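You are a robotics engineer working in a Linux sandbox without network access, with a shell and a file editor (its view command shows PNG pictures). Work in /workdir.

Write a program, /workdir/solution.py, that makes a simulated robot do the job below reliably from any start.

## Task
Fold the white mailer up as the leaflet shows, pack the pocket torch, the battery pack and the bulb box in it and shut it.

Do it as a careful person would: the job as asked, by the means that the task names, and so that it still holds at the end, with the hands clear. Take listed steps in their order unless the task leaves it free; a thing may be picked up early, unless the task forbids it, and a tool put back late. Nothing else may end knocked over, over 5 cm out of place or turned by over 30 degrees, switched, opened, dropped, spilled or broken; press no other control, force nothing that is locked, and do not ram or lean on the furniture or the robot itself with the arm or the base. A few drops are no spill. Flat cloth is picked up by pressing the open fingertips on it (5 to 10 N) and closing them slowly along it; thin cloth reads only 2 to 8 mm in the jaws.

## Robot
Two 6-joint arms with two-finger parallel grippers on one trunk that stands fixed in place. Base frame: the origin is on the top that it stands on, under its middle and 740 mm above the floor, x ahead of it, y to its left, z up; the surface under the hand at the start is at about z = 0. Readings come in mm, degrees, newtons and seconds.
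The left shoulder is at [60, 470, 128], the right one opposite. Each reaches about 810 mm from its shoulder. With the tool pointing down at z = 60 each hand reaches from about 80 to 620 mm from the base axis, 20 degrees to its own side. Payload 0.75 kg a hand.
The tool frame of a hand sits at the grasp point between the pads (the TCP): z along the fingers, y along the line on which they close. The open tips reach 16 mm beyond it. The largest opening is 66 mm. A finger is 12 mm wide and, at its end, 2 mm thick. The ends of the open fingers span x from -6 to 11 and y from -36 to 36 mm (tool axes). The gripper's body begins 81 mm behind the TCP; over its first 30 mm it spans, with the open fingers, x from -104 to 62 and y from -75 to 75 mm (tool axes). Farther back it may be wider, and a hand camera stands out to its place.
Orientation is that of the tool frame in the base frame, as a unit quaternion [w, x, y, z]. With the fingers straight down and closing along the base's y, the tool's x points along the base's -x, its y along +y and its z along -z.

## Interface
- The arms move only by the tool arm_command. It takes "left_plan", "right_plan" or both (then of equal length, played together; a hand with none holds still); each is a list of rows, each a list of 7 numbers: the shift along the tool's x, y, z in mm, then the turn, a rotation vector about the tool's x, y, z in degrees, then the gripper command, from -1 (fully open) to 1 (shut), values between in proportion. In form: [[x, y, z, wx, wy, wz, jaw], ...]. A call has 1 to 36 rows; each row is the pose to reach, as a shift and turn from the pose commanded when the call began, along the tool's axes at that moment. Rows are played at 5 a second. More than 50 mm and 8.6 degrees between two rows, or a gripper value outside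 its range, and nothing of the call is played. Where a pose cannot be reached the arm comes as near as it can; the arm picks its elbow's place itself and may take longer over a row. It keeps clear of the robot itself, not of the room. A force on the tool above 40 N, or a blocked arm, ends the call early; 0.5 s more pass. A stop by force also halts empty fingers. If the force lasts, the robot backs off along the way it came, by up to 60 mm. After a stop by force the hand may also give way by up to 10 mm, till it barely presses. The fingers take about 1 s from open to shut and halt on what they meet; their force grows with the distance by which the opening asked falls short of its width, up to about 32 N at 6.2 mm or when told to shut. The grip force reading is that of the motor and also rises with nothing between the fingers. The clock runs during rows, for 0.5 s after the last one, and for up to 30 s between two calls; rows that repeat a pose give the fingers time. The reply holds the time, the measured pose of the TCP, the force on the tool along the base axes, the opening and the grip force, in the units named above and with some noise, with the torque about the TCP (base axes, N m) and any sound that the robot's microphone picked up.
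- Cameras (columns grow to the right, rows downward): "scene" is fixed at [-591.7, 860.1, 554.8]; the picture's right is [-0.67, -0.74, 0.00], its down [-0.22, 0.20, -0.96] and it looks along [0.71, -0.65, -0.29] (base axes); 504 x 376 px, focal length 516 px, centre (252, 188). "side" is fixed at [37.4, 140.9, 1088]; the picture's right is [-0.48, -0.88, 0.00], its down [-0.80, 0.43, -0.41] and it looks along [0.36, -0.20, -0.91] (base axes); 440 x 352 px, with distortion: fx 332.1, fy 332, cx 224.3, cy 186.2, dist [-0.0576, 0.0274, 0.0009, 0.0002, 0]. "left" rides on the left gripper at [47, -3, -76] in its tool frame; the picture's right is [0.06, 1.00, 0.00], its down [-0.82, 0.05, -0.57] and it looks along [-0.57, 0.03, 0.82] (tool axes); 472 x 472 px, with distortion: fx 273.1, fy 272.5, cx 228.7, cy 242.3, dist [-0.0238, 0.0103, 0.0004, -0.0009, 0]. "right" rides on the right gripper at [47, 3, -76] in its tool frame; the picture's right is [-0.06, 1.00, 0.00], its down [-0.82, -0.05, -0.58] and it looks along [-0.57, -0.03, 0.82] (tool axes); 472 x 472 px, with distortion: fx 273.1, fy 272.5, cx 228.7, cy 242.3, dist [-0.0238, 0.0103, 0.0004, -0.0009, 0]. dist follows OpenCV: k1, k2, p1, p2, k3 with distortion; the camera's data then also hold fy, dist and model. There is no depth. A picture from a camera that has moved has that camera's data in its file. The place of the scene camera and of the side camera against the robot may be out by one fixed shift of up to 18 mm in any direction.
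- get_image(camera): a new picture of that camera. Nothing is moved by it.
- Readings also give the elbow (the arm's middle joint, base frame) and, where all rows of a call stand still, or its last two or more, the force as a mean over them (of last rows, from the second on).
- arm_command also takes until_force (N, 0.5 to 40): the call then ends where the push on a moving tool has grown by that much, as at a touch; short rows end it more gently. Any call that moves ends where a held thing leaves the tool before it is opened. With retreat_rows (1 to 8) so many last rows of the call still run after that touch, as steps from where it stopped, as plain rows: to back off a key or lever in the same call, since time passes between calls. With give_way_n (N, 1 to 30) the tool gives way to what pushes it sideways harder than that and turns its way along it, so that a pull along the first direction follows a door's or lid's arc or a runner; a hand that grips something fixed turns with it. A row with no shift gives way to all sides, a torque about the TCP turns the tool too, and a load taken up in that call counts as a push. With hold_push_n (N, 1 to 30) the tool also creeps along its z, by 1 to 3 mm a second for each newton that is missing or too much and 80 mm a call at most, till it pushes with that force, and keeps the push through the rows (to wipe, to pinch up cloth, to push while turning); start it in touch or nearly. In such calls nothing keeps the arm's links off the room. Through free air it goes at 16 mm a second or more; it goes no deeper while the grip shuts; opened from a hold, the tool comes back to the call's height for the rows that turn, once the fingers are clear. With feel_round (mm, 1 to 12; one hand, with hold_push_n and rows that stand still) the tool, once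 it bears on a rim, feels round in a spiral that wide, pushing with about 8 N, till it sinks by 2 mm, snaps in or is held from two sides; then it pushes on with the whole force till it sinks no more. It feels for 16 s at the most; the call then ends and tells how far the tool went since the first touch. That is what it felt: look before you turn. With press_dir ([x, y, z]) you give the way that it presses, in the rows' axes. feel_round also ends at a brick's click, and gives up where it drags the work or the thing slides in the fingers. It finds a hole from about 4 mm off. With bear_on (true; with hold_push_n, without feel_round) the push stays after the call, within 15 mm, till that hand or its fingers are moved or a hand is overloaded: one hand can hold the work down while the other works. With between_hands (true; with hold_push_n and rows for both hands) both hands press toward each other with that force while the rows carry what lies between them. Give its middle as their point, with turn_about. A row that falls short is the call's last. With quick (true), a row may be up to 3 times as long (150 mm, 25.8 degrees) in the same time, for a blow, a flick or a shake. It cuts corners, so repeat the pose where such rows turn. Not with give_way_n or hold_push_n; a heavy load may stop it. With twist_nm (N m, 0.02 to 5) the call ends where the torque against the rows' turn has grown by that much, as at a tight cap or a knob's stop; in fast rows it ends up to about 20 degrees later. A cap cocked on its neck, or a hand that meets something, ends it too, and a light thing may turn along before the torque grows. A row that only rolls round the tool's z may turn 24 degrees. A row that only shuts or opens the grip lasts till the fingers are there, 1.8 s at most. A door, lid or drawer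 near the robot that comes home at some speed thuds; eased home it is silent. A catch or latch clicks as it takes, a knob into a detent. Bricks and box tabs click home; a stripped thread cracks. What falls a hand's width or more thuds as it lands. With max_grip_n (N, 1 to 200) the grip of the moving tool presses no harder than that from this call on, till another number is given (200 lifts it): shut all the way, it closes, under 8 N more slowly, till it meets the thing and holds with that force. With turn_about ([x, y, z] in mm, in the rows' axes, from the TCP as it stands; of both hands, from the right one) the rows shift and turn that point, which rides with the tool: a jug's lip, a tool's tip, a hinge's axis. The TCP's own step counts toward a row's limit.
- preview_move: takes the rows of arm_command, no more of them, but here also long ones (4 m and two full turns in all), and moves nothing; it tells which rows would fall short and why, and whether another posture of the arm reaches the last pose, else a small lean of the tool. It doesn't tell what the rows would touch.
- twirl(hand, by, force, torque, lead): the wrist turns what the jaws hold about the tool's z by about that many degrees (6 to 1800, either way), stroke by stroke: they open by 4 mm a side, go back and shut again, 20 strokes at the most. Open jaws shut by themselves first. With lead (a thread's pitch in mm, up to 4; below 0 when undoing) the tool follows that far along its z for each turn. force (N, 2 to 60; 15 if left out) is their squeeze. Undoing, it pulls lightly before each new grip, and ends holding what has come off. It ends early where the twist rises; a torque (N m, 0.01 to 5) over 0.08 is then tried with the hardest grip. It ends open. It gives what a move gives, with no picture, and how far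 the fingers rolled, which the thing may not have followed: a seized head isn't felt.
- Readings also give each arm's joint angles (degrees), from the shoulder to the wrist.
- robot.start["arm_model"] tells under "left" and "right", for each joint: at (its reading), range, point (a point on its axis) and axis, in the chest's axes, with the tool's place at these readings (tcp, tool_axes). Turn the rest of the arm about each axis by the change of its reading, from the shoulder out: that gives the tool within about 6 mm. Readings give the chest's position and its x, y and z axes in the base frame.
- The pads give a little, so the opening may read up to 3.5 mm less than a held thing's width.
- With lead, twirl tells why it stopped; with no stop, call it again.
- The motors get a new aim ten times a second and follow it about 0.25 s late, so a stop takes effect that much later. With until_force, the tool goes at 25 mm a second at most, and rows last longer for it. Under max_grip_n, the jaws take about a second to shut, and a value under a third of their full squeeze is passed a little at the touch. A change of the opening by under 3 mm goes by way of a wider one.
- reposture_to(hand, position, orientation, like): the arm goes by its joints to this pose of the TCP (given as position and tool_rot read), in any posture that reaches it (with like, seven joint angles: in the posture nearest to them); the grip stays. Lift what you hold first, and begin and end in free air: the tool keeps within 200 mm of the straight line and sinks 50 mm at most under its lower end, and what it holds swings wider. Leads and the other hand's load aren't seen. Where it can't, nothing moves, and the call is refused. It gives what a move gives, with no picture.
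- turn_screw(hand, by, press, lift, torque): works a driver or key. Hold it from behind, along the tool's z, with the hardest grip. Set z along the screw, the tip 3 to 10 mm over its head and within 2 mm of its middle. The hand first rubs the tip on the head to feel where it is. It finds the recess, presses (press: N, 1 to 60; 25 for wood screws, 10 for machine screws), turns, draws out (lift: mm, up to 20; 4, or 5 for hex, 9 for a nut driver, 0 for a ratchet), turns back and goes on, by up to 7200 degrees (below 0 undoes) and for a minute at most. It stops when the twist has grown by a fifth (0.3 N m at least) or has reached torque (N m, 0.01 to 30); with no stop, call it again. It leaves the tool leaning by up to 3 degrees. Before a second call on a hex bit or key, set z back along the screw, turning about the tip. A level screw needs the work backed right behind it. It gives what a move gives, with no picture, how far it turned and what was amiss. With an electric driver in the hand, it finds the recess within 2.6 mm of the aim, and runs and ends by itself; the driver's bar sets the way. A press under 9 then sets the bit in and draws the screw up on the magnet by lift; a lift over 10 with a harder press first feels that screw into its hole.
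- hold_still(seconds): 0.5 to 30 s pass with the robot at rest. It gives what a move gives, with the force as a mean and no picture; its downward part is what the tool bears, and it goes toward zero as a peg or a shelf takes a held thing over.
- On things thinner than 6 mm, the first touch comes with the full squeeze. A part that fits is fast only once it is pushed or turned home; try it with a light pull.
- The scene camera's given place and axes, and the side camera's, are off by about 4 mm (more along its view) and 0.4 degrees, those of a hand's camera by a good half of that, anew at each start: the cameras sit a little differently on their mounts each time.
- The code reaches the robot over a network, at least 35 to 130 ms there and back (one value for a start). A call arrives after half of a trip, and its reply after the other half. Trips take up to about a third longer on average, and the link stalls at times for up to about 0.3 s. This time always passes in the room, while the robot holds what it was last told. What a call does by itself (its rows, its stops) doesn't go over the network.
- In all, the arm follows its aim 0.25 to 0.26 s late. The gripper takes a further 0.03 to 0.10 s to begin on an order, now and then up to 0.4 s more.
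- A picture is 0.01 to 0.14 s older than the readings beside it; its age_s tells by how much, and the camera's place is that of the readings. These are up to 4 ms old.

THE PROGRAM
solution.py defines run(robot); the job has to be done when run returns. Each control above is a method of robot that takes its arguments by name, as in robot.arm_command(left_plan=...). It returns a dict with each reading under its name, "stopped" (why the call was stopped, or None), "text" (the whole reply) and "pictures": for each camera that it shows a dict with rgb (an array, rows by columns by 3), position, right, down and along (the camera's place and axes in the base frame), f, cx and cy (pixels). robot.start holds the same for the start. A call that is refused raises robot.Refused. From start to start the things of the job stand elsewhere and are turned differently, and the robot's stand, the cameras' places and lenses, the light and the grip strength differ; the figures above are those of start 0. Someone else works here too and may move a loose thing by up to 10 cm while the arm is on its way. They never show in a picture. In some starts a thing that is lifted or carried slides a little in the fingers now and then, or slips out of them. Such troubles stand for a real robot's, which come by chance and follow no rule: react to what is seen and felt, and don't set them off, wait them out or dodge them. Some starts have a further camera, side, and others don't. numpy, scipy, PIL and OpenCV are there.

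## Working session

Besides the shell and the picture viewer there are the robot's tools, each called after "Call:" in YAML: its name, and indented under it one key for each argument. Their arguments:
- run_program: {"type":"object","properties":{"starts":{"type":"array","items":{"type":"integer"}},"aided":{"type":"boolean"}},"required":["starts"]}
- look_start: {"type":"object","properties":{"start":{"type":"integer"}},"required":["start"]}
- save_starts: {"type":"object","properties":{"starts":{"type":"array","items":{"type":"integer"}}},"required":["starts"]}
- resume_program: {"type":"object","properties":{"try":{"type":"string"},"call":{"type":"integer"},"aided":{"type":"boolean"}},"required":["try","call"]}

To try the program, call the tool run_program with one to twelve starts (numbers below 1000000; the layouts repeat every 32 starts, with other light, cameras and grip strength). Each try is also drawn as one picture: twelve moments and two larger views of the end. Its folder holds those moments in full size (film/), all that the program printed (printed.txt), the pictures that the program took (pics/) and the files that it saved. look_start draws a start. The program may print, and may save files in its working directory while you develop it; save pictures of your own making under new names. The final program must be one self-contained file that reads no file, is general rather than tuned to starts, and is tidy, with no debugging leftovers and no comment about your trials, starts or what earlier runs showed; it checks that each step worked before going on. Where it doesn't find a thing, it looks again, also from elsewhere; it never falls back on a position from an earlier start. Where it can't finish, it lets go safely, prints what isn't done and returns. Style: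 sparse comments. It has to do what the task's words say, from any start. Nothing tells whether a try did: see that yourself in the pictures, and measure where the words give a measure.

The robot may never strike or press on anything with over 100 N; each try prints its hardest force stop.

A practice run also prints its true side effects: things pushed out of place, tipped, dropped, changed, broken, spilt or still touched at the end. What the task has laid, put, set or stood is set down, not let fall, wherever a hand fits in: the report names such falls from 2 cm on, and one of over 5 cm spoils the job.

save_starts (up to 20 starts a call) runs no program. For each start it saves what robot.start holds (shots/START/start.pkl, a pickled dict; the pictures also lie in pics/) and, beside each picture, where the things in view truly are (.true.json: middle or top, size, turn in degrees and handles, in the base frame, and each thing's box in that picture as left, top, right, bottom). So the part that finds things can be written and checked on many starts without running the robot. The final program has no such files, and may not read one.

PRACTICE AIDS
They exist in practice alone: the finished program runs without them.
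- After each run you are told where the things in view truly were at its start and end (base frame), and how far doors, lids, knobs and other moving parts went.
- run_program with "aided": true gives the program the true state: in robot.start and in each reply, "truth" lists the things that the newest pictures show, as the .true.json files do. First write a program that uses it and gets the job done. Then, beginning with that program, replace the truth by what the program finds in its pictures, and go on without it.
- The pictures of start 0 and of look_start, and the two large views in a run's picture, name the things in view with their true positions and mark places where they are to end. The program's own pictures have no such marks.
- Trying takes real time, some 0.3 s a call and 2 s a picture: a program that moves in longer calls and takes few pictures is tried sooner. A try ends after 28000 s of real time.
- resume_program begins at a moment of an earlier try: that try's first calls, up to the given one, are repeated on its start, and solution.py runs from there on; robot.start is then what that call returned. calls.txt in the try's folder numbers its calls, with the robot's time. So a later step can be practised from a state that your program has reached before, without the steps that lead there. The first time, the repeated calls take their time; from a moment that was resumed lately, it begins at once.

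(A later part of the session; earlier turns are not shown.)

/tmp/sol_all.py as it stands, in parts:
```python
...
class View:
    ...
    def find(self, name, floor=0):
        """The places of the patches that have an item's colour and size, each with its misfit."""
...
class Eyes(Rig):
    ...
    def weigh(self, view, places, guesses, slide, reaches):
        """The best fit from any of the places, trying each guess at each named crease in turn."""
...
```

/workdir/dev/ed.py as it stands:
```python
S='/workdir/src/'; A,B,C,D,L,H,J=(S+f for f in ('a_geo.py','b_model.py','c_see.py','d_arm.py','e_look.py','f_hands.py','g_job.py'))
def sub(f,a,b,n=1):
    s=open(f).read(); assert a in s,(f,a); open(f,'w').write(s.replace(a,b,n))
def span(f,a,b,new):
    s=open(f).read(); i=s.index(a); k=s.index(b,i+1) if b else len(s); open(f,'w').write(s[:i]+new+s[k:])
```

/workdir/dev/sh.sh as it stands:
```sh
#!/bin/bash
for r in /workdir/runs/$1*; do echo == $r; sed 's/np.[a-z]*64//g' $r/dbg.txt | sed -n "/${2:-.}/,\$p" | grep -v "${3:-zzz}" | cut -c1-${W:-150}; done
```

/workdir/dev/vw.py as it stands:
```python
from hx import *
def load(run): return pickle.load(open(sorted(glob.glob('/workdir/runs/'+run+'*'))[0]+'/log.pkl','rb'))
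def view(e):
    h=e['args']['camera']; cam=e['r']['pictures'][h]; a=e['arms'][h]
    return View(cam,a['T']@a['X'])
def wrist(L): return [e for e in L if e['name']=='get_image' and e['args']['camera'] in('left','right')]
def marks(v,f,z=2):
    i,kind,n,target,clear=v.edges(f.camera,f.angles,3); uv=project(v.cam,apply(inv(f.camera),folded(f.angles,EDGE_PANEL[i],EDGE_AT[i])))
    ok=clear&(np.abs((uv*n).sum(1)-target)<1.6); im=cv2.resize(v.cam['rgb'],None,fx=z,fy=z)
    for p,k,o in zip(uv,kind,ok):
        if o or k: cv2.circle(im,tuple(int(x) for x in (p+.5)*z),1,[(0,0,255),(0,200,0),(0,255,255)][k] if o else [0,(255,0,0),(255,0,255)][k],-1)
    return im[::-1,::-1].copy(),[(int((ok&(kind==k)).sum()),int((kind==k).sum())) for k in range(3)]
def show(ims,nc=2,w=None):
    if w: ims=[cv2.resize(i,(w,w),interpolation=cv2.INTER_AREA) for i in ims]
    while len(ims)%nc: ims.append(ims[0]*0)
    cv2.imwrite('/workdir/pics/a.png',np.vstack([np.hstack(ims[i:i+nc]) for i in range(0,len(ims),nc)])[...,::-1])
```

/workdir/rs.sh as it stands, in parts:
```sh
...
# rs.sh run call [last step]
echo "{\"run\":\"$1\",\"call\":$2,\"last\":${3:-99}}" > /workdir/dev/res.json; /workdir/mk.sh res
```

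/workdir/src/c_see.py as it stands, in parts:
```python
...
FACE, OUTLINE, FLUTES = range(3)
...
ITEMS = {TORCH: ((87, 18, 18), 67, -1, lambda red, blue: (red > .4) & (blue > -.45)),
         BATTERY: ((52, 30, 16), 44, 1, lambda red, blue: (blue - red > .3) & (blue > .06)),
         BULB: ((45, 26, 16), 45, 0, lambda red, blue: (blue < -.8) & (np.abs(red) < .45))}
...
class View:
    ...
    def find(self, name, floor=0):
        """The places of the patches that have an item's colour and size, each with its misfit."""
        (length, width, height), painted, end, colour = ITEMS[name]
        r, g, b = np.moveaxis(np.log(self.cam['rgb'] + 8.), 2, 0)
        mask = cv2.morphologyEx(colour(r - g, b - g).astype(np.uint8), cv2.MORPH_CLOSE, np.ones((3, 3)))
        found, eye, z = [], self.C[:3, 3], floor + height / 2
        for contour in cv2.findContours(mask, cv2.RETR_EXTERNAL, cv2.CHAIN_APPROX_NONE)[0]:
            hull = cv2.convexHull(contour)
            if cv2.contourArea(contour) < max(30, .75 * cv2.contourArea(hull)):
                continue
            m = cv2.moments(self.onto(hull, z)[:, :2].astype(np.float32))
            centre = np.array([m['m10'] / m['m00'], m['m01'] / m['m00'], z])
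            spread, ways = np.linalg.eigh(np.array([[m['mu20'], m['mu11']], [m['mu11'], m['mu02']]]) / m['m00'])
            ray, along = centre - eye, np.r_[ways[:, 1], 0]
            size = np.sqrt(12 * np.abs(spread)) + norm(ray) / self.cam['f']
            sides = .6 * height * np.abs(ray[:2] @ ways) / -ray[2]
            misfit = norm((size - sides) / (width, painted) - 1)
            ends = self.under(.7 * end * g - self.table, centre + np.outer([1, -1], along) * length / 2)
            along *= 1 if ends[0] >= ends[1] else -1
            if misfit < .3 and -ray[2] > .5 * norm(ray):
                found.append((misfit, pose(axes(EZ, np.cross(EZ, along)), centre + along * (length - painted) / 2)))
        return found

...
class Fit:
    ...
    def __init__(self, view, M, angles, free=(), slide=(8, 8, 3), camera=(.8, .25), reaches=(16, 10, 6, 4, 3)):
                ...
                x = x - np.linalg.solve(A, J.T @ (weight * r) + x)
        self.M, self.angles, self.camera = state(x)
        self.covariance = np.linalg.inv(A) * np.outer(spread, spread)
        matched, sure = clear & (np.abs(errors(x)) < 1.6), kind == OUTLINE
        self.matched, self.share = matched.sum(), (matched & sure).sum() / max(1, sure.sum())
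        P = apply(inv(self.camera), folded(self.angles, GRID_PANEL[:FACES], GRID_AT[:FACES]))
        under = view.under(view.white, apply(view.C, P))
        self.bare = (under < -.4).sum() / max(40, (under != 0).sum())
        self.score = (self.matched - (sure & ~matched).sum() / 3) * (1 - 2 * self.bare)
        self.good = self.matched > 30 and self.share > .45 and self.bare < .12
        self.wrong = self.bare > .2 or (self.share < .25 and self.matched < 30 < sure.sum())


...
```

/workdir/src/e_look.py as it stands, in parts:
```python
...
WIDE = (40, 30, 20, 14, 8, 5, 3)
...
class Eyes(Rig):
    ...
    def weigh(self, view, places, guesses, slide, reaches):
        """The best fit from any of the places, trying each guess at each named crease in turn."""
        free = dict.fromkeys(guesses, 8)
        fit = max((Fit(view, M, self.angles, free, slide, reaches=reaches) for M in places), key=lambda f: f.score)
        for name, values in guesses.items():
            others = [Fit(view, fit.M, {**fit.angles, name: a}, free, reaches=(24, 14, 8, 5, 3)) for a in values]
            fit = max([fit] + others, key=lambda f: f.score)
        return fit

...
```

```bash
cd /workdir; W=150 dev/sh.sh 049 'laying' | head -150
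```

```text
== /workdir/runs/049_start0
 31 STEP laying the blank ready: M(-2,-5,0) r(164,107,299) e(0,1,2) F(-4,5,3) clock 40
 33 look 641 0.80 0.00 : M(-2,-4,1)
 38 item pocket torch: (430,51) err(-1,6,0)
 42 item pocket torch: (429,50) err(0,5,0)
 47 gripped 15.6: M(-2,-4,1) l(-296,185,1) e(-2,2,-3) F(0,0,3)
  49 !! stopped (left hand): the held thing left the tool; the commanded pose is now the measured one
 50 TROUBLE stopped (left hand): the held thing left the tool; the commanded pose is now the measured one: M(-2,-4,1) l(-298,186,44) e(0,0,0) F(-7,-7,
 56 STEP laying the blank ready: M(-2,-4,1) r(141,112,228) e(0,-1,-1) F(0,-1,-3) clock 69
 62 look 605 0.86 0.00 : M(-1,-5,1)
 69 item pocket torch: (419,55) err(0,6,0)
 74 gripped 16.1: M(-1,-5,1) l(-298,171,1) e(-1,1,-3) F(3,2,5)
 82 down 15.6: M(-1,-5,1) l(-378,243,4) e(-2,0,-1) F(0,-1,1) poc(-378,237,11,145,60) bat(271,106,8,67,0) bul(188,131,8,101,0)
 85 item pocket torch: (495,130) err(-1,7,0)
 85 view steps [-14.2  76.4   0.    0.    0.   92.6 -57.   96.    0. ]: M(-1,-5,1)
 87 work 4 cost 0: M(-1,-5,1)
 92 look 57 0.63 0.00 : M(-3,-3,0)
 99 slid: M(4,2,2) r(3,59,3) e(3,5,0) F(8,-1,11)
104 look 532 0.78 0.00 : M(-2,-5,0)
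104 view steps [  0.    0.    0.    0.    0.   90.2 -58.7  94.4   0. ]: M(-2,-5,0)
104 work 9 cost 1: M(-2,-5,0)
107 work hold [ 0.  54.  14.7] 30 0 cost 2: M(-2,-5,0)
112 look 44 0.86 0.00 : M(-4,-7,0)
119 look 135 0.83 0.00 : M(-3,-2,0)
124 slid: M(-25,17,-31) r(193,0,3) e(0,0,-1) F(-1,-5,3)
132 look 574 0.92 0.00 : M(-4,-3,1)
132 view steps [  0.    0.    0.    0.    0.   74.5 -68.8  92.9   0. ]: M(-4,-3,1)
132 work 10 cost 2: M(-4,-3,1)
135 work hold [ 0.  54.  -0.2] 40 0 cost 2: M(-4,-3,1)
140 look 139 0.86 0.00 : M(-5,-5,0)
147 look 60 0.71 0.00 : M(-3,-2,0)
154 slid: M(-7,14,-28) r(107,-85,3) e(1,-3,1) F(-7,-5,7)
162 look 630 0.75 0.00 : M(-5,-1,0)
162 view steps [  0.    0.    0.    0.    0.   26.3 -91.4  84.6   0. ]: M(-5,-1,0)
162 work 3 cost 1: M(-5,-1,0)
165 work hold [  0.  54. -15.] 30 0 cost 2: M(-5,-1,0)
170 look 49 0.96 0.00 : M(-6,1,1)
178 look 68 0.93 0.00 : M(-4,3,0)
185 slid: M(-13,7,-16) r(106,-83,3) e(-1,0,0) F(-5,-4,6)
193 look 548 0.80 0.00 : M(-5,-1,0)
193 view steps [  0.    0.    0.    0.    0.   13.9 -95.4  82.    0. ]: M(-5,-1,0)
193 work 4 cost 1: M(-5,-1,0)
196 work hold [  0.   54.  -26.3] 30 0 cost 2: M(-5,-1,0)
201 look 67 0.91 0.00 : M(-7,3,0)
209 look 121 0.59 0.00 : M(-3,4,0)
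216 slid: M(-4,5,-5) r(107,-85,3) e(0,-2,0) F(-2,-3,7)
224 look 623 0.76 0.00 : M(-5,0,0)
224 view steps [  0.    0.    0.    0.    0.    3.5 -97.6  82.9   0. ]: M(-5,0,0)
224 work 4 cost -1: M(-5,0,0)
229 look 67 0.51 0.00 : M(-4,2,1)
236 slid: M(19,-1,9) r(10,52,4) e(10,-2,0) F(4,-6,10)
241 look 560 0.87 0.00 : M(-5,2,0)
241 view steps [ 0.   0.   0.   0.   0.  -5.2 -6.7  1.2  0. ]: M(-5,2,0)
241 work 0 cost 2: M(-5,2,0)
244 work hold [   0.    54.  -109.1] 30 0 cost 2: M(-5,2,0)
249 look 93 0.82 0.00 : M(-6,4,0)
257 look 158 0.99 0.00 : M(-5,2,0)
263 slid: M(-3,2,3) r(-102,-84,4) e(5,-2,0) F(4,-5,6)
270 look 539 0.93 0.00 : M(-6,2,0)
270 view steps [ 0.   0.   0.   0.   0.  -0.7 -4.   1.   0. ]: M(-6,2,0)
270 STEP the front wall: M(-6,2,0) r(-45,-59,110) e(2,-2,1) F(0,-1,-3) clock 347
272 look 646 0.78 0.00 front~-0: M(-6,0,0)
272 work 1 cost 3: M(-6,0,0)
275 look 201 0.91 0.00 : M(-4,4,0)
279 prised 57.7: front=39 M(-4,4,0) r(42,-75,24) e(1,2,4) F(-1,-4,13)
283 look 206 0.91 0.00 front~15: front=15 M(-5,3,1)
283 work [ 20 -90   0] cost 13: M(-5,3,1)
286 work hold [ 15  38 -90] 40 0 cost 4: M(-5,3,1)
290 look 126 1.00 0.00 : M(-6,3,0)
298 look 231 0.90 0.00 : M(-4,2,0)
301 over: front=149 fe+=-37 fe-=-37 M(-3,4,0) r(31,-13,26) e(1,-2,1) F(-4,-12,9)
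303 front done: front=89 fe+=-18 fe-=-18 M(-3,4,0) r(31,-130,85) e(1,1,1) F(2,1,-3)
309 look 647 0.83 0.00 front~88 front ear+~-16 front ear-~-17: M(-6,0,0)
309 STEP the back wall: M(-6,0,0) r(-126,49,112) e(-4,2,-1) F(0,0,2) clock 415
312 look 511 0.77 0.00 back~0 tuck~-0: M(-5,3,0)
312 work 1 cost 3: M(-5,3,0)
315 look 148 0.99 0.00 : M(-2,3,0)
319 prised 45.3: M(-1,7,0) l(0,235,19) e(0,-2,-3) F(-1,5,4)
322 look 157 1.00 0.00 tuck~-0: M(-1,3,0)
322 work 1 cost 0: M(-1,3,0)
327 look 150 0.99 0.00 : M(-2,3,0)
331 prised 44.4: tuck=15 M(-1,2,1) l(0,236,18) e(0,0,-4) F(0,6,7)
334 look 158 1.00 0.00 tuck~16: M(-2,3,1)
334 work [  0 -90   0] cost 4: M(-2,3,1)
335 work hold [170   0 180] 20 180 cost 17: M(-2,3,1)
339 look 147 0.82 0.00 : M(-6,3,0)
345 look 272 0.86 0.00 : M(-5,1,0)
348 over: back=127 lid=9 tuck=22 M(-5,1,0) l(20,-121,169) e(0,-1,7) F(-1,5,1)
350 raised: back=67 lid=1 tuck=18 M(-5,1,0) l(20,199,233) e(0,-1,1) F(2,-7,1)
350 work [-15 -90   0] cost 14: M(-5,1,0)
355 look 38 0.71 0.00 : M(-5,-1,0)
359 dwelt: back=145 be+=-20 be-=-20 M(-5,-8,2) l(45,8,29) e(-1,-6,18) F(-1,0,12)
361 back done: back=86 be+=-8 M(-5,-8,2) l(46,145,61) e(1,0,-1) F(3,-5,-3)
367 look 361 0.77 0.01 back~86 lid~1 tuck~16: M(-6,2,0)
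367 STEP the left ears: M(-6,2,0) r(23,-61,170) e(1,1,-1) F(7,6,1) clock 528
369 look 362 0.65 0.00 : M(-5,3,0)
369 work [-30   1] cost 7: M(-5,3,0)
376 look 137 0.60 0.00 : be-=-8 M(-5,2,0)
378 seized 2.3: M(-5,-1,-1) r(-24,-55,43) e(1,-2,-2) F(0,1,3)
380 carried: back=81 M(1,8,0) t1 r(-26,-51,44) e(-1,2,-1) F(-3,5,0)
382 look 267 0.82 0.01 back~81 back ear+~-8 front ear+~-20: M(4,5,0) t1
382 work [-10 -90   0] cost 23: M(4,5,0) t1
388 look 91 0.75 0.00 : M(-1,3,1) t1
390 ear over: back=86 be+=134 M(-4,1,3) t1 l(56,28,24) e(-1,-1,2) F(7,4,2)
392 ear done: be+=77 M(-3,1,2) t1 l(136,4,55) e(-1,-3,0) F(-5,-4,-3)
392 work [  0 -90   0] cost 13: M(-3,1,2) t1
396 look 149 0.54 0.00 : M(2,6,0) t1
398 ear over: back=84 fe+=147 M(3,6,0) t1 l(55,-23,20) e(-2,4,1) F(5,3,3)
400 ear done: fe+=85 M(3,6,0) t1 l(138,-16,51) e(-1,0,0) F(-4,-3,-4)
403 look 234 0.83 0.01 back~83 back ear+~79 front ear+~-1: M(3,7,0) t1
404 TROUBLE an ear does not stay in: M(3,7,0) t1 l(38,-46,178) e(-2,2,2) F(4,3,0)
408 STEP the left ears: M(3,6,0) r(-52,-50,89) e(0,1,-3) F(1,-1,-4) clock 606
413 look 300 0.69 0.01 : M(3,7,0)
413 work [-30  -1] cost 1: M(3,7,0)
418 look 188 0.61 0.01 : M(3,5,0)
420 seized 2.3: M(3,8,0) r(-24,-51,44) e(1,1,-1) F(-3,3,0)
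422 look 270 0.75 0.01 back~83 back ear+~79 front ear+~87: M(4,5,0)
424 look 278 0.76 0.01 back~83 back ear+~79 front ear+~88: M(4,5,0)
424 STEP the right ears: M(4,5,0) l(119,-3,138) e(0,2,1) F(5,4,-1) clock 628
430 look 370 0.76 0.01 : M(4,5,0)
430 work [18 -1] cost 1: M(4,5,0)
435 look 157 0.69 0.00 : M(4,4,-1)
437 seized 2.3: M(4,7,0) l(23,-50,44) e(-2,2,-1) F(9,4,0)
439 look 210 0.83 0.00 back~83 back ear-~-7 front ear-~-15: M(3,5,1)
439 work [  0 -90   0] cost 19: M(3,5,1)
445 look 136 0.88 0.00 : M(4,2,1)
447 ear over: back=81 be-=144 M(5,0,-1) r(-57,29,22) e(0,0,0) F(-4,3,2)
449 ear done: be-=83 M(5,0,-1) r(-138,14,54) e(1,0,0) F(1,-1,-4)
449 work [ 0 90  0] cost 16: M(5,0,-1)
454 look 109 0.58 0.05 : M(5,5,0)
456 ear over: fe-=146 M(4,6,1) r(-55,-25,19) e(2,3,-1) F(-4,4,2)
458 ear done: fe-=84 M(4,6,1) r(-139,-15,51) e(0,1,1) F(1,-4,-3)
461 look 202 0.93 0.00 back~81 back ear-~84 front ear-~-1: M(4,5,0)
462 TROUBLE an ear does not stay in: M(4,5,0) r(-80,-60,153) e(2,1,0) F(-2,4,0)
466 STEP the right ears: M(4,5,0) r(-130,-62,172) e(2,0,0) F(1,1,-4) clock 704
471 look 344 0.70 0.00 : M(4,4,0)
471 work [18 -1] cost -1: M(4,4,0)
476 look 115 0.64 0.01 : M(6,4,0)
478 seized 2.2: M(5,7,0) l(23,-51,46) e(-2,2,2) F(10,5,0)
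480 look 159 0.88 0.00 back~80 back ear-~85 front ear-~-2: M(2,7,0)
480 work [ 0 90  0] cost 14: M(2,7,0)
485 look 53 0.37 0.11 : M(2,7,0)
487 ear over: fe-=148 M(2,6,0) r(-56,-24,17) e(1,3,-3) F(-4,4,2)
489 ear done: fe-=88 M(1,6,0) r(-139,-16,50) e(0,1,0) F(2,-5,-2)
492 look 193 0.70 0.00 back~81 back ear-~84 front ear-~89: M(3,3,0)
492 STEP the right wall: M(3,3,0) r(-93,0,159) e(1,2,0) F(1,-5,-2) clock 748
495 look 213 0.94 0.00 back~81 inner-~10: M(3,5,0)
495 work [60  1] cost 2: M(3,5,0)
499 look 296 0.77 0.00 : M(3,0,0)
502 upright: back=86 M(3,0,0) r(-161,42,155) e(-1,1,0) F(1,1,-4)
```

```bash
cd /workdir; W=170 dev/sh.sh 049 '^502' | head -230
```

```text
== /workdir/runs/049_start0
502 upright: back=86 M(3,0,0) r(-161,42,155) e(-1,1,0) F(1,1,-4)
505 look 200 0.92 0.00 back~86: M(3,5,0)
505 work [ 0 90  0] cost 42: M(3,5,0)
510 look 66 0.41 0.03 : M(3,5,0)
515 rim: M(3,5,0) r(-89,-18,33) e(0,2,-1) F(0,0,2)
516 rolled: M(3,5,0) r(-76,-19,18) e(0,1,0) F(-3,3,0)
  519 !!  right hand out of reach, approached as far as the arm can: row 5 (row 5: the arm would meet the other arm; short by 0.0 mm and 4.0 degrees)
520 TROUBLE a move fell short: front=90 fe-=90 o-=2 M(2,6,0) t2 r(-84,-19,18) e(0,0,0) F(-6,6,5)
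520 REFUSED it found no way there; nothing moved [ 62.4  46.2  51.9   3.6  66.6 -30.4] [ 62.4  46.2  51.9   3.6  66.6 -30.4]: M(2,6,0) t2 r(-84,-19,18) e(0,0,0) F(-6,6,5)
525 STEP the right wall: fe-=88 M(2,7,1) r(-92,-19,72) e(-1,1,0) F(0,1,-4) clock 812
532 look 272 0.72 0.01 : M(3,-2,0)
532 work [30 -1] cost 1: M(3,-2,0)
538 look 82 0.71 0.01 : M(5,4,0)
540 seized 2.5: back=84 M(3,6,1) l(23,-51,45) e(-2,1,1) F(6,3,0)
542 look 203 0.89 0.00 back~84 inner-~4: M(3,6,0)
542 work [75 -1] cost 3: M(3,6,0)
546 look 79 0.87 0.00 : M(-3,5,1)
549 upright: back=86 M(-3,4,1) r(-167,44,135) e(1,2,-2) F(0,1,-5)
552 look 207 0.68 0.01 back~86: M(3,5,0)
552 work 1 cost 31: M(3,5,0)
557 look 62 0.72 0.00 : M(4,7,1)
561 prised 61.8: fe-=86 i-=35 o-=-0 M(3,8,1) r(-183,-16,21) e(0,-1,3) F(-7,5,18)
564 look 74 0.77 0.00 inner-~14: i-=14 M(5,4,0)
564 work [ 0 90  0] cost 6: M(5,4,0)
568 look 77 0.57 0.01 : M(4,1,0)
573 rim: back=84 be-=90 fe-=90 i-=29 o-=90 r-=90 M(6,0,-1) r(-87,-23,35) e(2,-3,2) F(0,-1,6)
574 rolled: i-=61 r-=92 M(5,1,0) r(-72,-20,19) e(3,0,1) F(-3,4,2)
577 turn 8.8: i-=106 r-=74 M(5,1,0) r(-82,-21,20) e(3,-1,6) F(-7,7,10)
  580 !!  heard: click, click
581 turn 8.8: i-=92 r-=88 M(4,1,0) t1 r(-83,-22,17) e(2,-2,3) F(-5,3,3)
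584 side done: M(4,1,0) r(-88,-19,103) e(-3,0,-2) F(-1,1,-4)
584 STEP the left wall: M(4,1,0) r(-88,-19,103) e(-3,0,-2) F(-1,1,-4) clock 922
592 look 254 0.60 0.02 : M(7,5,1)
592 work [15  1] cost 2: M(7,5,1)
597 look 44 0.35 0.00 : M(7,5,1)
599 seized 8.4: M(4,5,0) r(-83,-17,43) e(2,1,-1) F(0,-1,3)
601 look 212 0.84 0.00 back~85 inner+~-2: M(4,7,-1)
601 work -1 cost 30: M(4,7,-1)
604 look 67 0.74 0.00 : M(2,5,0)
608 prised 61.6: i+=32 r+=3 M(2,5,0) l(183,-18,21) e(0,-3,3) F(9,2,12)
611 look 74 0.77 0.00 inner+~10: i+=12 r+=-1 M(3,4,0)
611 work [  0 -90   0] cost 9: M(3,4,0)
615 look 97 0.84 0.00 : M(2,5,0)
620 rim: be+=90 fe+=90 i+=25 o+=90 r+=84 M(-1,4,0) l(86,-22,39) e(-3,-1,5) F(5,2,4)
621 rolled: i+=59 o+=89 r+=94 M(-1,4,0) l(72,-20,22) e(-3,0,4) F(6,2,2)
  624 !!  heard: click, click
624 turn 8.6: front=88 i+=100 o+=90 r+=80 M(1,5,0) l(82,-19,24) e(-3,1,10) F(12,4,5)
627 side done: M(1,5,0) l(85,-21,102) e(0,-1,-3) F(0,1,-3)
627 STEP packing: M(1,5,0) l(85,-21,102) e(0,-1,-3) F(0,1,-3) clock 1002
634 look 109 0.45 0.04 : r-=86 M(6,8,1)
634 work [30  1] cost 1: M(6,8,1)
639 look 60 0.44 0.00 : M(6,8,1)
641 seized 8.4: i-=94 M(4,7,1) r(-83,-16,45) e(2,2,0) F(2,-3,0)
643 carried: M(1,9,1) r(-85,-17,46) e(0,1,1) F(-9,7,1)
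649 look 160 0.62 0.00 lid~-10: M(3,6,0)
653 item pocket torch: (495,132) err(-3,6,0)
658 gripped 15.7: M(3,6,0) l(110,-209,1) e(0,1,-2) F(-1,-1,3)
659 work 90 cost 26: M(3,6,0)
664 look 10 0.78 0.00 : M(3,6,0)
668 down 15.7: M(3,6,0) l(11,25,11) e(-1,0,1) F(-1,-1,2) poc(12,25,18,-1,34) bat(-528,-34,8,-117,0) bul(-448,-64,8,-83,0)
672 put: M(3,6,0) l(13,-16,91) e(1,-1,0) F(10,7,-2) poc(12,28,12,-1,60) bat(-528,-34,8,-117,0) bul(-448,-64,8,-83,0)
676 look 161 0.63 0.00 : M(4,9,0)
676 work [15  1] cost 2: M(4,9,0)
681 look 37 0.50 0.00 : M(4,9,1)
683 seized 8.5: M(3,9,0) r(-84,-17,45) e(1,1,0) F(-1,0,3)
685 carried: M(3,6,0) r(-84,-18,45) e(1,0,0) F(7,-5,0)
690 look 170 0.65 0.01 lid~-10: M(2,8,1)
694 item battery pack: (330,-512) err(-2,2,3)
699 gripped 51.4: M(2,8,1) r(-461,-45,2) e(1,0,-1) F(0,0,4)
700 work 180 cost 6: M(2,8,1)
705 look 30 0.77 0.16 : M(2,8,1)
707 down 51.4: M(2,8,1) r(22,-19,8) e(0,0,0) F(1,-1,2) poc(10,30,12,0,60) bat(22,-11,12,-177,3) bul(-378,-71,8,-81,0)
711 put: M(2,8,1) r(21,-26,95) e(-1,-1,-3) F(0,1,-3) poc(10,30,12,0,60) bat(23,-11,11,-177,0) bul(-378,-71,8,-81,0)
714 look 160 0.62 0.02 lid~-11: M(2,8,1)
716 item bulb box: (361,-432) err(2,-4,180)
721 gripped 24.7: M(2,8,1) r(-382,-72,2) e(0,1,-1) F(0,-1,3)
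722 work 180 cost 7: M(2,8,1)
727 look 19 0.75 0.03 : M(2,8,1)
729 down 24.7: M(2,8,1) r(-37,-16,9) e(1,-1,1) F(1,-1,2) poc(10,30,12,0,60) bat(23,-11,11,-177,0) bul(-36,-10,14,-90,3)
733 put: M(2,8,1) r(-41,-22,95) e(-2,-2,-2) F(-1,0,-3) poc(10,30,12,0,60) bat(23,-11,11,-177,0) bul(-36,-10,11,-90,0)
736 look 97 0.60 0.02 : M(3,9,0)
736 view packed pocket torch [11.2 23.9]: M(3,9,0)
736 view packed bulb box [-38.5 -14.1]: M(3,9,0)
737 TROUBLE not all of the items are seen in the mailer: M(3,9,0) r(-2,-8,190) e(-1,-2,1) F(-2,2,0)
741 STEP packing: M(3,9,0) r(-21,-44,229) e(-1,-2,0) F(-8,9,-4) clock 1153
761 look 129 0.62 0.03 lid~-8: M(5,7,2)
766 item battery pack: (312,-28) err(-3,-9,-1)
771 gripped 51.2: M(6,7,2) r(26,-20,4) e(1,1,1) F(0,-1,6)
772 work 180 cost 1: M(6,7,2)
776 look 27 0.63 0.16 : M(6,7,2)
780 down 51.2: M(6,7,2) r(22,-18,7) e(0,2,0) F(1,-1,2) poc(14,30,12,2,60) bat(23,-10,14,180,3) bul(-32,-11,11,-88,0)
784 put: M(6,7,2) r(20,-24,94) e(-2,0,-4) F(0,0,-4) poc(14,30,12,2,60) bat(23,-9,11,180,0) bul(-32,-11,11,-88,0)
787 look 76 0.46 0.03 : M(2,8,-1)
787 view packed pocket torch [10.4 22.5]: M(2,8,-1)
787 view packed bulb box [-39.5 -14.8]: M(2,8,-1)
788 TROUBLE not all of the items are seen in the mailer: M(2,8,-1) r(-7,-7,189) e(-1,0,1) F(-1,1,-3)
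792 STEP packing: M(2,8,-1) r(-27,-40,228) e(-1,1,-1) F(-7,9,-3) clock 1214
811 look 154 0.71 0.02 lid~-9: M(3,7,1)
816 item battery pack: (310,-32) err(-2,-10,0)
819 gripped 51.3: M(3,7,1) r(19,-20,5) e(1,-1,1) F(0,1,3)
820 work 180 cost 10: M(3,7,1)
824 look 31 0.72 0.17 : M(3,7,1)
828 down 51.3: M(3,7,1) r(21,-20,9) e(-1,-1,2) F(1,-1,2) poc(12,29,12,1,60) bat(23,-10,15,-179,3) bul(-34,-10,11,-89,0)
832 put: M(3,7,1) r(20,-25,95) e(-2,-1,-2) F(0,1,-5) poc(12,29,12,1,60) bat(23,-10,11,-180,0) bul(-34,-10,11,-89,0)
835 look 91 0.39 0.03 : M(3,7,1)
837 look 111 0.46 0.04 : M(4,14,0)
837 view packed pocket torch [11.8 28.8]: M(4,14,0)
837 view packed battery pack [ 20.7 -10.5]: M(4,14,0)
837 view packed bulb box [-37.7  -9.3]: M(4,14,0)
837 STEP the left wing: M(4,14,0) r(-17,-6,268) e(-1,-1,0) F(6,-6,2) clock 1272
839 look 168 0.64 0.01 : M(3,7,0)
839 work [30  1] cost 2: M(3,7,0)
844 look 67 0.59 0.02 : M(3,8,1)
846 seized 8.6: M(1,8,0) r(-86,-15,42) e(-1,2,-2) F(6,-6,-1)
848 carried: i-=96 r-=85 M(1,7,0) r(-85,-16,43) e(-1,2,-2) F(-8,7,0)
850 look 108 0.71 0.01 lid~-8 wing+~-4: M(4,6,-1)
851 work [ 0 90 15] cost 7: M(4,6,-1)
857 look 54 0.77 0.03 : M(-1,5,0)
858 wing over: w+=165 M(0,2,-1) l(36,43,115) e(2,-1,-2) F(6,3,2)
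862 wing done: back=90 w+=97 M(0,3,-1) l(123,57,134) e(-2,0,0) F(-4,-3,-3)
866 look 107 0.63 0.02 lid~1 wing+~99: M(2,2,0)
866 STEP the tuck flap: M(2,2,0) l(49,-46,174) e(1,0,-2) F(4,5,-1) clock 1324
873 look 179 0.71 0.01 : M(2,1,0)
873 work [-30  -1] cost 21: M(2,1,0)
879 look 42 0.52 0.15 : M(2,1,0)
881 seized 8.6: M(4,1,0) l(85,-17,40) e(0,1,-4) F(-7,-6,0)
883 carried: M(3,0,0) l(85,-18,41) e(0,0,-3) F(-6,-5,0)
885 look 130 0.56 0.02 lid~-0 tuck~18: M(6,10,1)
885 work [40  1] cost 18: M(6,10,1)
890 look 148 0.67 0.01 : M(4,7,0)
895 tuck over 1.8: lid=-6 tuck=95 M(2,12,-2) t1 r(-1,61,168) e(-1,-8,5) F(2,-2,4)
898 tuck done: lid=1 tuck=55 M(4,7,-1) t1 r(-56,-22,200) e(-1,-3,-3) F(-6,7,-2)
902 look 123 0.76 0.01 lid~2 tuck~57: M(4,7,0) t1
902 STEP the right wing: M(4,7,0) t1 r(-31,-106,143) e(1,1,-1) F(-1,1,2) clock 1384
904 look 118 0.75 0.01 lid~1 wing-~2: M(4,7,0) t1
905 work [  0 -90 -15] cost 8: M(4,6,0) t1
912 look 62 0.74 0.00 : M(3,8,-1) t1
913 wing over: w-=163 M(8,3,0) r(-35,42,116) e(-1,-3,-1) F(-6,4,3)
917 wing done: w-=96 M(6,6,0) r(-122,57,135) e(2,-1,1) F(4,-2,-3)
922 look 148 0.86 0.02 lid~1 wing-~95: M(3,6,0)
922 STEP shutting: M(3,6,0) r(-84,-74,143) e(1,1,-1) F(-4,4,0) clock 1422
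928 look 192 0.79 0.01 lid~2 tuck~57: M(4,7,1)
928 work [  0 -90  30] cost 5: M(4,7,1)
934 look 102 0.86 0.00 : M(0,11,0)
935 shut 1 w32.2: tuck=58 M(0,11,0) r(-1,36,181) e(-1,-1,2) F(0,1,2)
936 shut 2 w40.6: lid=4 tuck=71 M(0,11,0) r(-1,30,170) e(-1,-2,6) F(0,-1,5)
937 shut 3 w42.7: lid=10 tuck=89 M(0,11,0) r(-1,22,154) e(-1,-3,5) F(1,-1,4)
938 shut 4 w39.8: lid=21 tuck=102 M(0,11,0) r(0,9,141) e(-1,-4,9) F(-1,0,5)
939 shut 5 w39.5: lid=30 tuck=114 M(1,10,0) r(0,0,127) e(-1,-5,9) F(-4,1,4)
  940 !! stopped in row 1 (right hand): the held thing left the tool; the commanded pose is now the measured one
942 shut 6 w40.1: lid=38 M(1,10,0) r(0,-9,119) e(-1,-5,12) F(-6,3,3)
944 shut 7 w40.5: lid=50 M(1,10,0) r(0,-18,106) e(-2,-7,13) F(-6,3,4)
945 shut 8 w40.6: lid=61 tuck=110 M(1,16,0) r(0,-19,92) e(-1,-4,10) F(-7,6,2)
946 shut 9 w40.6: lid=67 M(1,16,0) r(0,-21,84) e(-1,-2,9) F(-8,7,2)
948 shut 10 w40.6: lid=72 M(0,17,0) r(0,-22,77) e(-1,0,7) F(-9,8,1)
949 shut 11 w62.4: tuck=102 M(2,17,0) r(2,-30,70) e(1,4,8) F(-11,12,2)
950 shut 12 w62.4: lid=80 tuck=97 M(2,16,0) r(2,-37,63) e(2,5,4) F(11,-10,2)
951 shut 13 w62.4: lid=85 tuck=94 M(2,16,0) r(1,-41,61) e(3,5,3) F(11,-9,2)
952 shut 14 w62.4: lid=91 tuck=89 M(2,14,0) r(1,-44,58) e(3,5,3) F(8,-7,1)
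953 shut 15 w62.4: M(2,14,0) r(1,-44,57) e(3,5,5) F(5,-5,7)
957 shut done: M(1,14,0) r(-2,-45,74) e(1,4,-3) F(0,0,-4)
961 look 156 0.67 0.00 lid~83: M(3,8,0)
962 TROUBLE the lid does not stay shut: M(3,8,0) r(-67,47,165) e(-1,2,0) F(2,-2,2)
966 STEP shutting: M(3,8,0) r(-79,27,216) e(-2,0,1) F(-10,7,-6) clock 1486
968 look 211 0.73 0.00 lid~83 tuck~82: M(5,10,1)
968 work [ 0 90 45] cost 4: M(5,10,1)
973 look 155 0.58 0.00 : M(2,9,0)
974 shut 1 w38.9: M(2,9,0) r(0,-49,58) e(0,1,-4) F(8,-11,-3)
975 shut 2 w38.9: M(2,9,0) r(0,-48,57) e(0,1,-4) F(9,-10,-3)
976 shut 3 w42.8: M(2,16,-1) r(0,-37,55) e(0,-1,-4) F(8,-9,-3)
977 shut 4 w41.1: M(2,23,-2) r(0,-30,59) e(0,-2,-4) F(8,-9,-3)
978 shut 5 w40.4: M(2,27,-3) r(-1,-26,59) e(-1,-2,-4) F(8,-9,-2)
979 shut 6 w40.4: M(2,28,-3) r(-1,-26,59) e(-2,-2,-5) F(1,-3,-2)
981 shut 7 w40.4: M(2,28,-3) r(0,-26,60) e(-2,-1,-4) F(-3,2,-2)
982 shut 8 w40.4: M(2,28,-3) r(0,-26,60) e(-1,-1,-4) F(-3,2,0)
983 shut 9 w39.8: M(2,28,-3) r(1,-26,62) e(0,-1,-2) F(-6,6,0)
985 shut 10 w40.1: M(3,29,-3) r(1,-25,59) e(0,0,-3) F(3,-4,1)
986 shut 11 w61.5: M(3,29,-3) r(1,-35,68) e(1,0,-4) F(8,-7,-3)
987 shut 12 w61.5: M(3,29,-3) r(-1,-39,65) e(-1,1,-5) F(7,-7,-2)
988 shut 13 w61.5: M(3,29,-3) r(1,-43,64) e(1,0,-4) F(7,-9,-2)
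989 shut 14 w61.5: M(3,29,-3) r(-1,-44,59) e(0,0,-4) F(8,-7,-3)
990 shut 15 w61.3: M(3,29,-3) r(0,-44,59) e(0,1,-1) F(2,-2,2)
994 shut done: M(3,29,-3) r(-1,-44,80) e(-1,1,-4) F(-1,1,-4)
998 look 176 0.71 0.00 lid~84: M(5,9,0)
999 TROUBLE the lid does not stay shut: M(5,9,0) r(-47,15,175) e(1,1,-2) F(0,-1,2)
1002 STEP shutting: M(5,9,0) r(-94,10,202) e(-1,-1,-2) F(5,-4,-1) clock 1533
1004 look 254 0.76 0.00 lid~85 tuck~84: M(6,9,1)
1004 work [ 0 90 45] cost 6: M(6,9,1)
1008 look 171 0.68 0.00 : M(3,9,0)
1009 shut 1 w38.6: M(3,10,0) r(0,-49,61) e(0,-1,2) F(1,-2,2)
1010 shut 2 w39.4: M(3,10,0) r(1,-47,54) e(1,2,-5) F(7,-6,-3)
1011 shut 3 w42.9: M(3,20,-1) r(0,-34,54) e(0,1,-4) F(6,-6,-3)
1012 shut 4 w41.2: M(3,23,-1) r(0,-31,56) e(0,-1,-4) F(8,-8,-4)
1013 shut 5 w40.2: M(4,29,-2) r(0,-26,58) e(0,0,-4) F(6,-7,-2)
1014 shut 6 w40.2: M(4,29,-2) r(0,-26,58) e(0,0,-3) F(0,-1,-2)
1016 shut 7 w40.3: M(4,29,-2) r(1,-26,59) e(1,0,-2) F(-5,3,0)
1017 shut 8 w40.2: M(4,30,-2) r(1,-25,60) e(2,1,-1) F(0,0,0)
1018 shut 9 w40.0: M(4,30,-2) r(0,-28,60) e(1,-1,1) F(1,-1,2)
1020 shut 10 w40.0: M(4,30,-2) r(-1,-28,58) e(0,-2,1) F(2,0,2)
1021 shut 11 w61.6: M(4,30,-2) r(1,-33,65) e(1,1,-4) F(6,-7,-2)
1022 shut 12 w61.6: M(4,30,-2) r(0,-39,65) e(1,1,-5) F(7,-5,-3)
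1023 shut 13 w61.6: M(4,30,-2) r(1,-42,63) e(2,1,-4) F(8,-5,-1)
1024 shut 14 w61.6: M(4,30,-2) r(0,-45,60) e(1,0,-3) F(8,-5,-3)
1025 shut 15 w61.6: M(4,30,-2) r(0,-46,59) e(2,0,0) F(0,-1,2)
1029 shut done: M(4,30,-2) r(0,-44,79) e(2,1,-5) F(-1,0,-3)
1032 look 253 0.95 0.00 lid~86: M(2,11,1)
```

View /workdir/runs/049_start0/film.png

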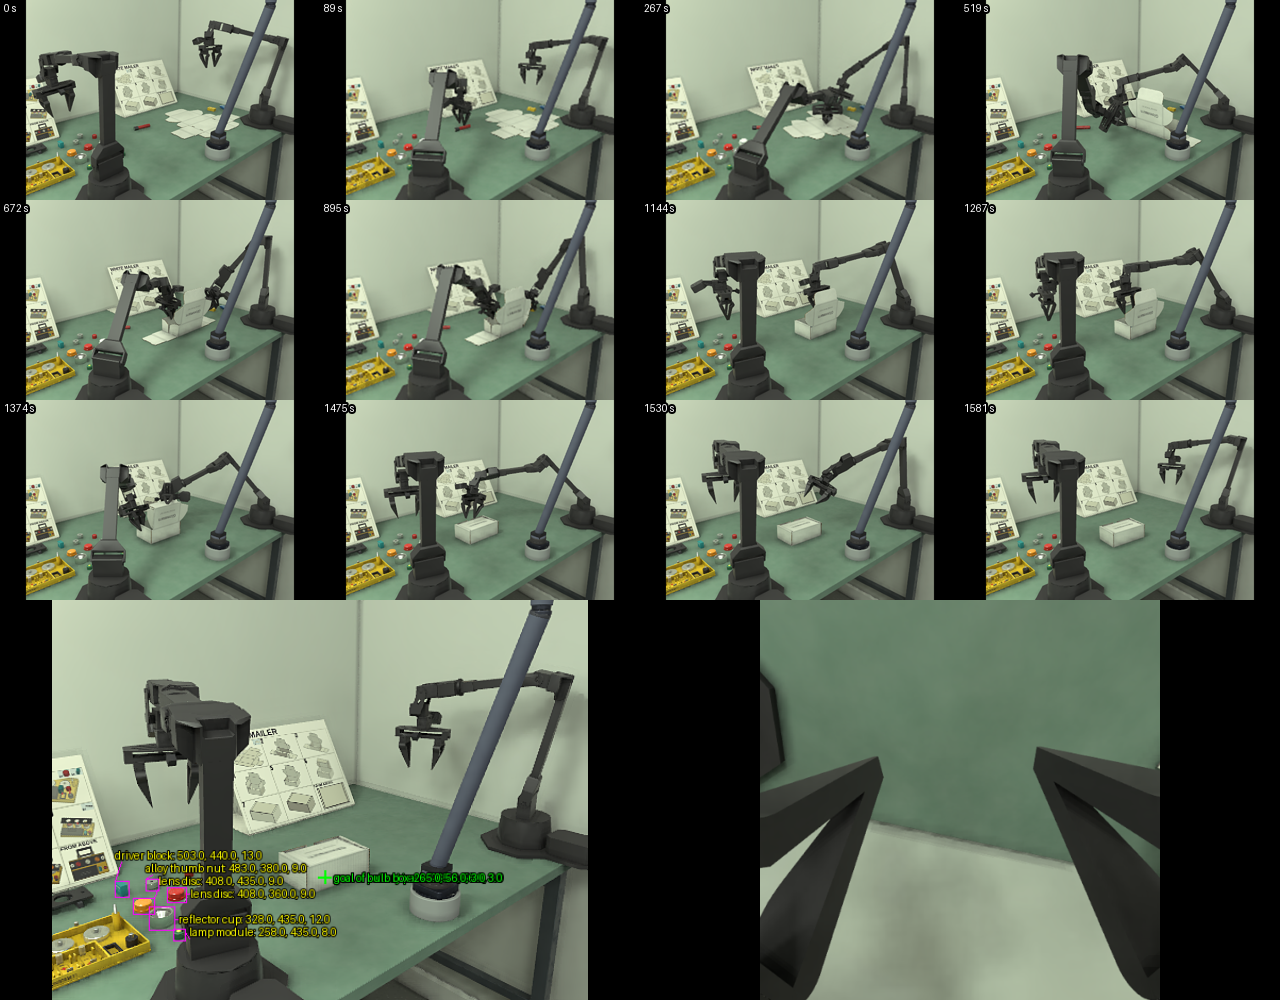

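```bash
cd /workdir/dev; cat > /tmp/t6.py <<'E'
import sys; sys.path.insert(0,'/workdir/dev')
from vw import *
L=load(sys.argv[1]); ims=[]
for e in wrist(L):
    if str(e['n']) in sys.argv[2].split(','):
        v=view(e); nx=L[L.index(e)+1] if False else [x for x in L if x['n']==e['n']+1][0]
        f=Fit(v,nx['M'],nx['ang']); im,c=marks(v,f); cv2.putText(im,str(e['n']),(4,30),0,1,(255,0,0),2); ims.append(im); print(e['n'],c,f.matched,round(f.share,2),round(f.bare,2))
show(ims,int(sys.argv[3]),int(sys.argv[4]))
E
cp /tmp/t6.py mk6.py; python3 mk6.py 049 403,461,480,495,736,961 3 560
```

```text
403 [(79, 84), (149, 180), (8, 59)] 235 0.83 0.01
461 [(51, 63), (138, 150), (18, 63)] 208 0.92 0.0
480 [(56, 66), (101, 116), (2, 55)] 159 0.87 0.0
495 [(52, 57), (132, 141), (28, 62)] 212 0.93 0.0
736 [(0, 11), (82, 134), (18, 34)] 98 0.6 0.02
961 [(3, 8), (151, 226), (0, 6)] 153 0.66 0.0
```

View /workdir/pics/a.png

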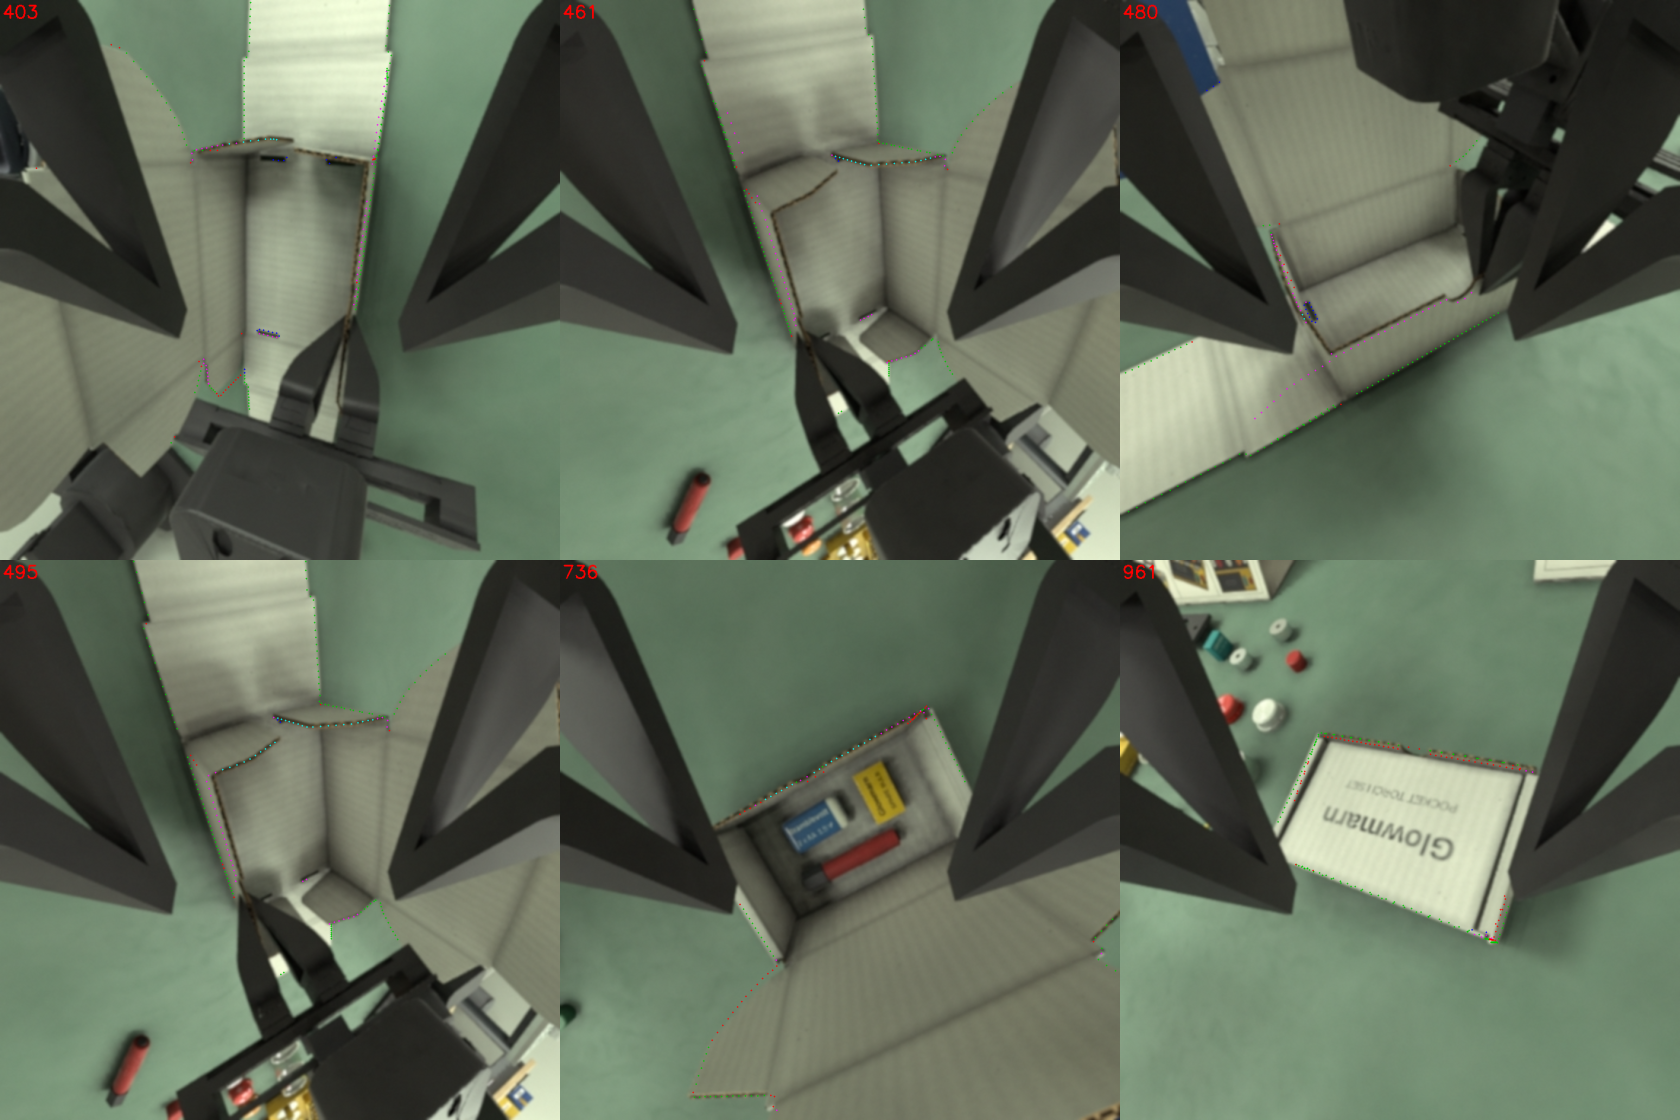

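```bash
cd /workdir/dev; cp -r ../src ../bak/src_049; python3 - <<'E'
from ed import *
sub(C,"self.score = (self.matched - (sure & ~matched).sum() / 3) * (1 - 2 * self.bare)","self.score = (self.matched - ((kind != FACE) & ~matched).sum() / 3) * (1 - 2 * self.bare)")
sub(C,"""        mask = cv2.morphologyEx(colour(r - g, b - g).astype(np.uint8), cv2.MORPH_CLOSE, np.ones((3, 3)))
        found, eye, z = [], self.C[:3, 3], floor + height / 2
""","""        found, eye, z = [], self.C[:3, 3], floor + height / 2
        lettering = np.ones((2 * int(3.6 * self.cam['f'] / eye[2]) // 2 | 1,) * 2)
        mask = cv2.morphologyEx(colour(r - g, b - g).astype(np.uint8), cv2.MORPH_CLOSE, lettering)
""")
sub(C,"np.ones((2 * int(3.6 * self.cam['f'] / eye[2]) // 2 | 1,) * 2)","np.ones((int(6 * self.cam['f'] / eye[2]) | 1,) * 2)")
sub(L,"            fit = max([fit] + others, key=lambda f: f.score)","            fit = max([fit] + others, key=lambda f: f.score + 4 * (f is fit))")
E
cat > /tmp/t7.py <<'E'
import sys; sys.path.insert(0,'/workdir/dev')
from vw import *
L=load('049'); W={e['n']:e for e in wrist(L)}
class J(Job):
    def __init__(s,e): s.M=e['M']; s.angles=dict(e['ang'])
def tr(n,g,pri={}):
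    e=W[n]; j=J(e); j.angles.update(pri); t=time.time(); f=j.weigh(view(e),[j.M],g,(20,20,8),WIDE); print(n,f.matched,round(f.share,2),{k:(round(f.angles[k]),round(e['ta'].get(k,0))) for k in g},round(time.time()-t,1))
for n,m in ((403,'+'),(422,'+'),(461,'-'),(480,'-'),(492,'-'),(382,'+'),(439,'-')):
    for p in (0,86):
        tr(n,{'front':(),'back':(),'back ear'+m:(0,45,85),'front ear'+m:(0,45,85)},{'back ear'+m:p,'front ear'+m:p})
for n in (961,968,998,1004,1032):
    tr(n,{'front':(),'back':(),'lid':(50,70)},{'lid':90,'tuck':90}); 
for n in (736,787,835,837):
    print(n,[[round(m,2) for m,P in view(W[n]).find(k,3)] for k in ITEMS])
E
python3 /tmp/t7.py
```

```text
403 246 0.83 {'front': (90, 88), 'back': (83, 84), 'back ear+': (80, 77), 'front ear+': (-2, 85)} 0.9
403 237 0.84 {'front': (90, 88), 'back': (83, 84), 'back ear+': (79, 77), 'front ear+': (87, 85)} 0.8
422 292 0.75 {'front': (90, 89), 'back': (83, 83), 'back ear+': (79, 77), 'front ear+': (88, 85)} 0.9
422 292 0.77 {'front': (90, 89), 'back': (83, 83), 'back ear+': (79, 77), 'front ear+': (88, 85)} 0.9
461 216 0.95 {'front': (92, 90), 'back': (81, 80), 'back ear-': (84, 83), 'front ear-': (-1, 84)} 0.8
461 215 0.95 {'front': (92, 90), 'back': (81, 80), 'back ear-': (84, 83), 'front ear-': (86, 84)} 0.8
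480 152 0.94 {'front': (91, 89), 'back': (80, 80), 'back ear-': (0, 83), 'front ear-': (-3, 84)} 0.8
480 156 0.89 {'front': (91, 89), 'back': (80, 80), 'back ear-': (85, 83), 'front ear-': (86, 84)} 0.8
492 228 0.9 {'front': (90, 90), 'back': (80, 80), 'back ear-': (84, 83), 'front ear-': (90, 88)} 0.8
492 229 0.91 {'front': (90, 90), 'back': (80, 80), 'back ear-': (85, 83), 'front ear-': (90, 88)} 0.8
382 253 0.76 {'front': (87, 88), 'back': (81, 81), 'back ear+': (-8, -8), 'front ear+': (-1, -18)} 0.8
382 252 0.74 {'front': (87, 88), 'back': (81, 81), 'back ear+': (-8, -8), 'front ear+': (-1, -18)} 0.9
439 203 0.83 {'front': (91, 89), 'back': (83, 82), 'back ear-': (-8, -8), 'front ear-': (-1, -18)} 0.8
439 202 0.83 {'front': (91, 89), 'back': (83, 82), 'back ear-': (-8, -8), 'front ear-': (-1, -18)} 0.8
961 199 0.86 {'front': (86, 88), 'back': (91, 91), 'lid': (82, 91)} 0.4
968 197 0.71 {'front': (88, 88), 'back': (92, 91), 'lid': (83, 91)} 0.4
998 182 0.75 {'front': (87, 88), 'back': (91, 91), 'lid': (81, 91)} 0.4
1004 236 0.75 {'front': (88, 88), 'back': (91, 91), 'lid': (78, 91)} 0.4
1032 251 0.94 {'front': (89, 88), 'back': (91, 91), 'lid': (86, 91)} 0.4
736 [[np.float64(0.21)], [np.float64(0.11)], [np.float64(0.03)]]
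787 [[np.float64(0.21)], [np.float64(0.1)], [np.float64(0.04)]]
835 [[np.float64(0.17)], [np.float64(0.11)], [np.float64(0.05)]]
837 [[np.float64(0.18)], [np.float64(0.12)], [np.float64(0.05)]]
```

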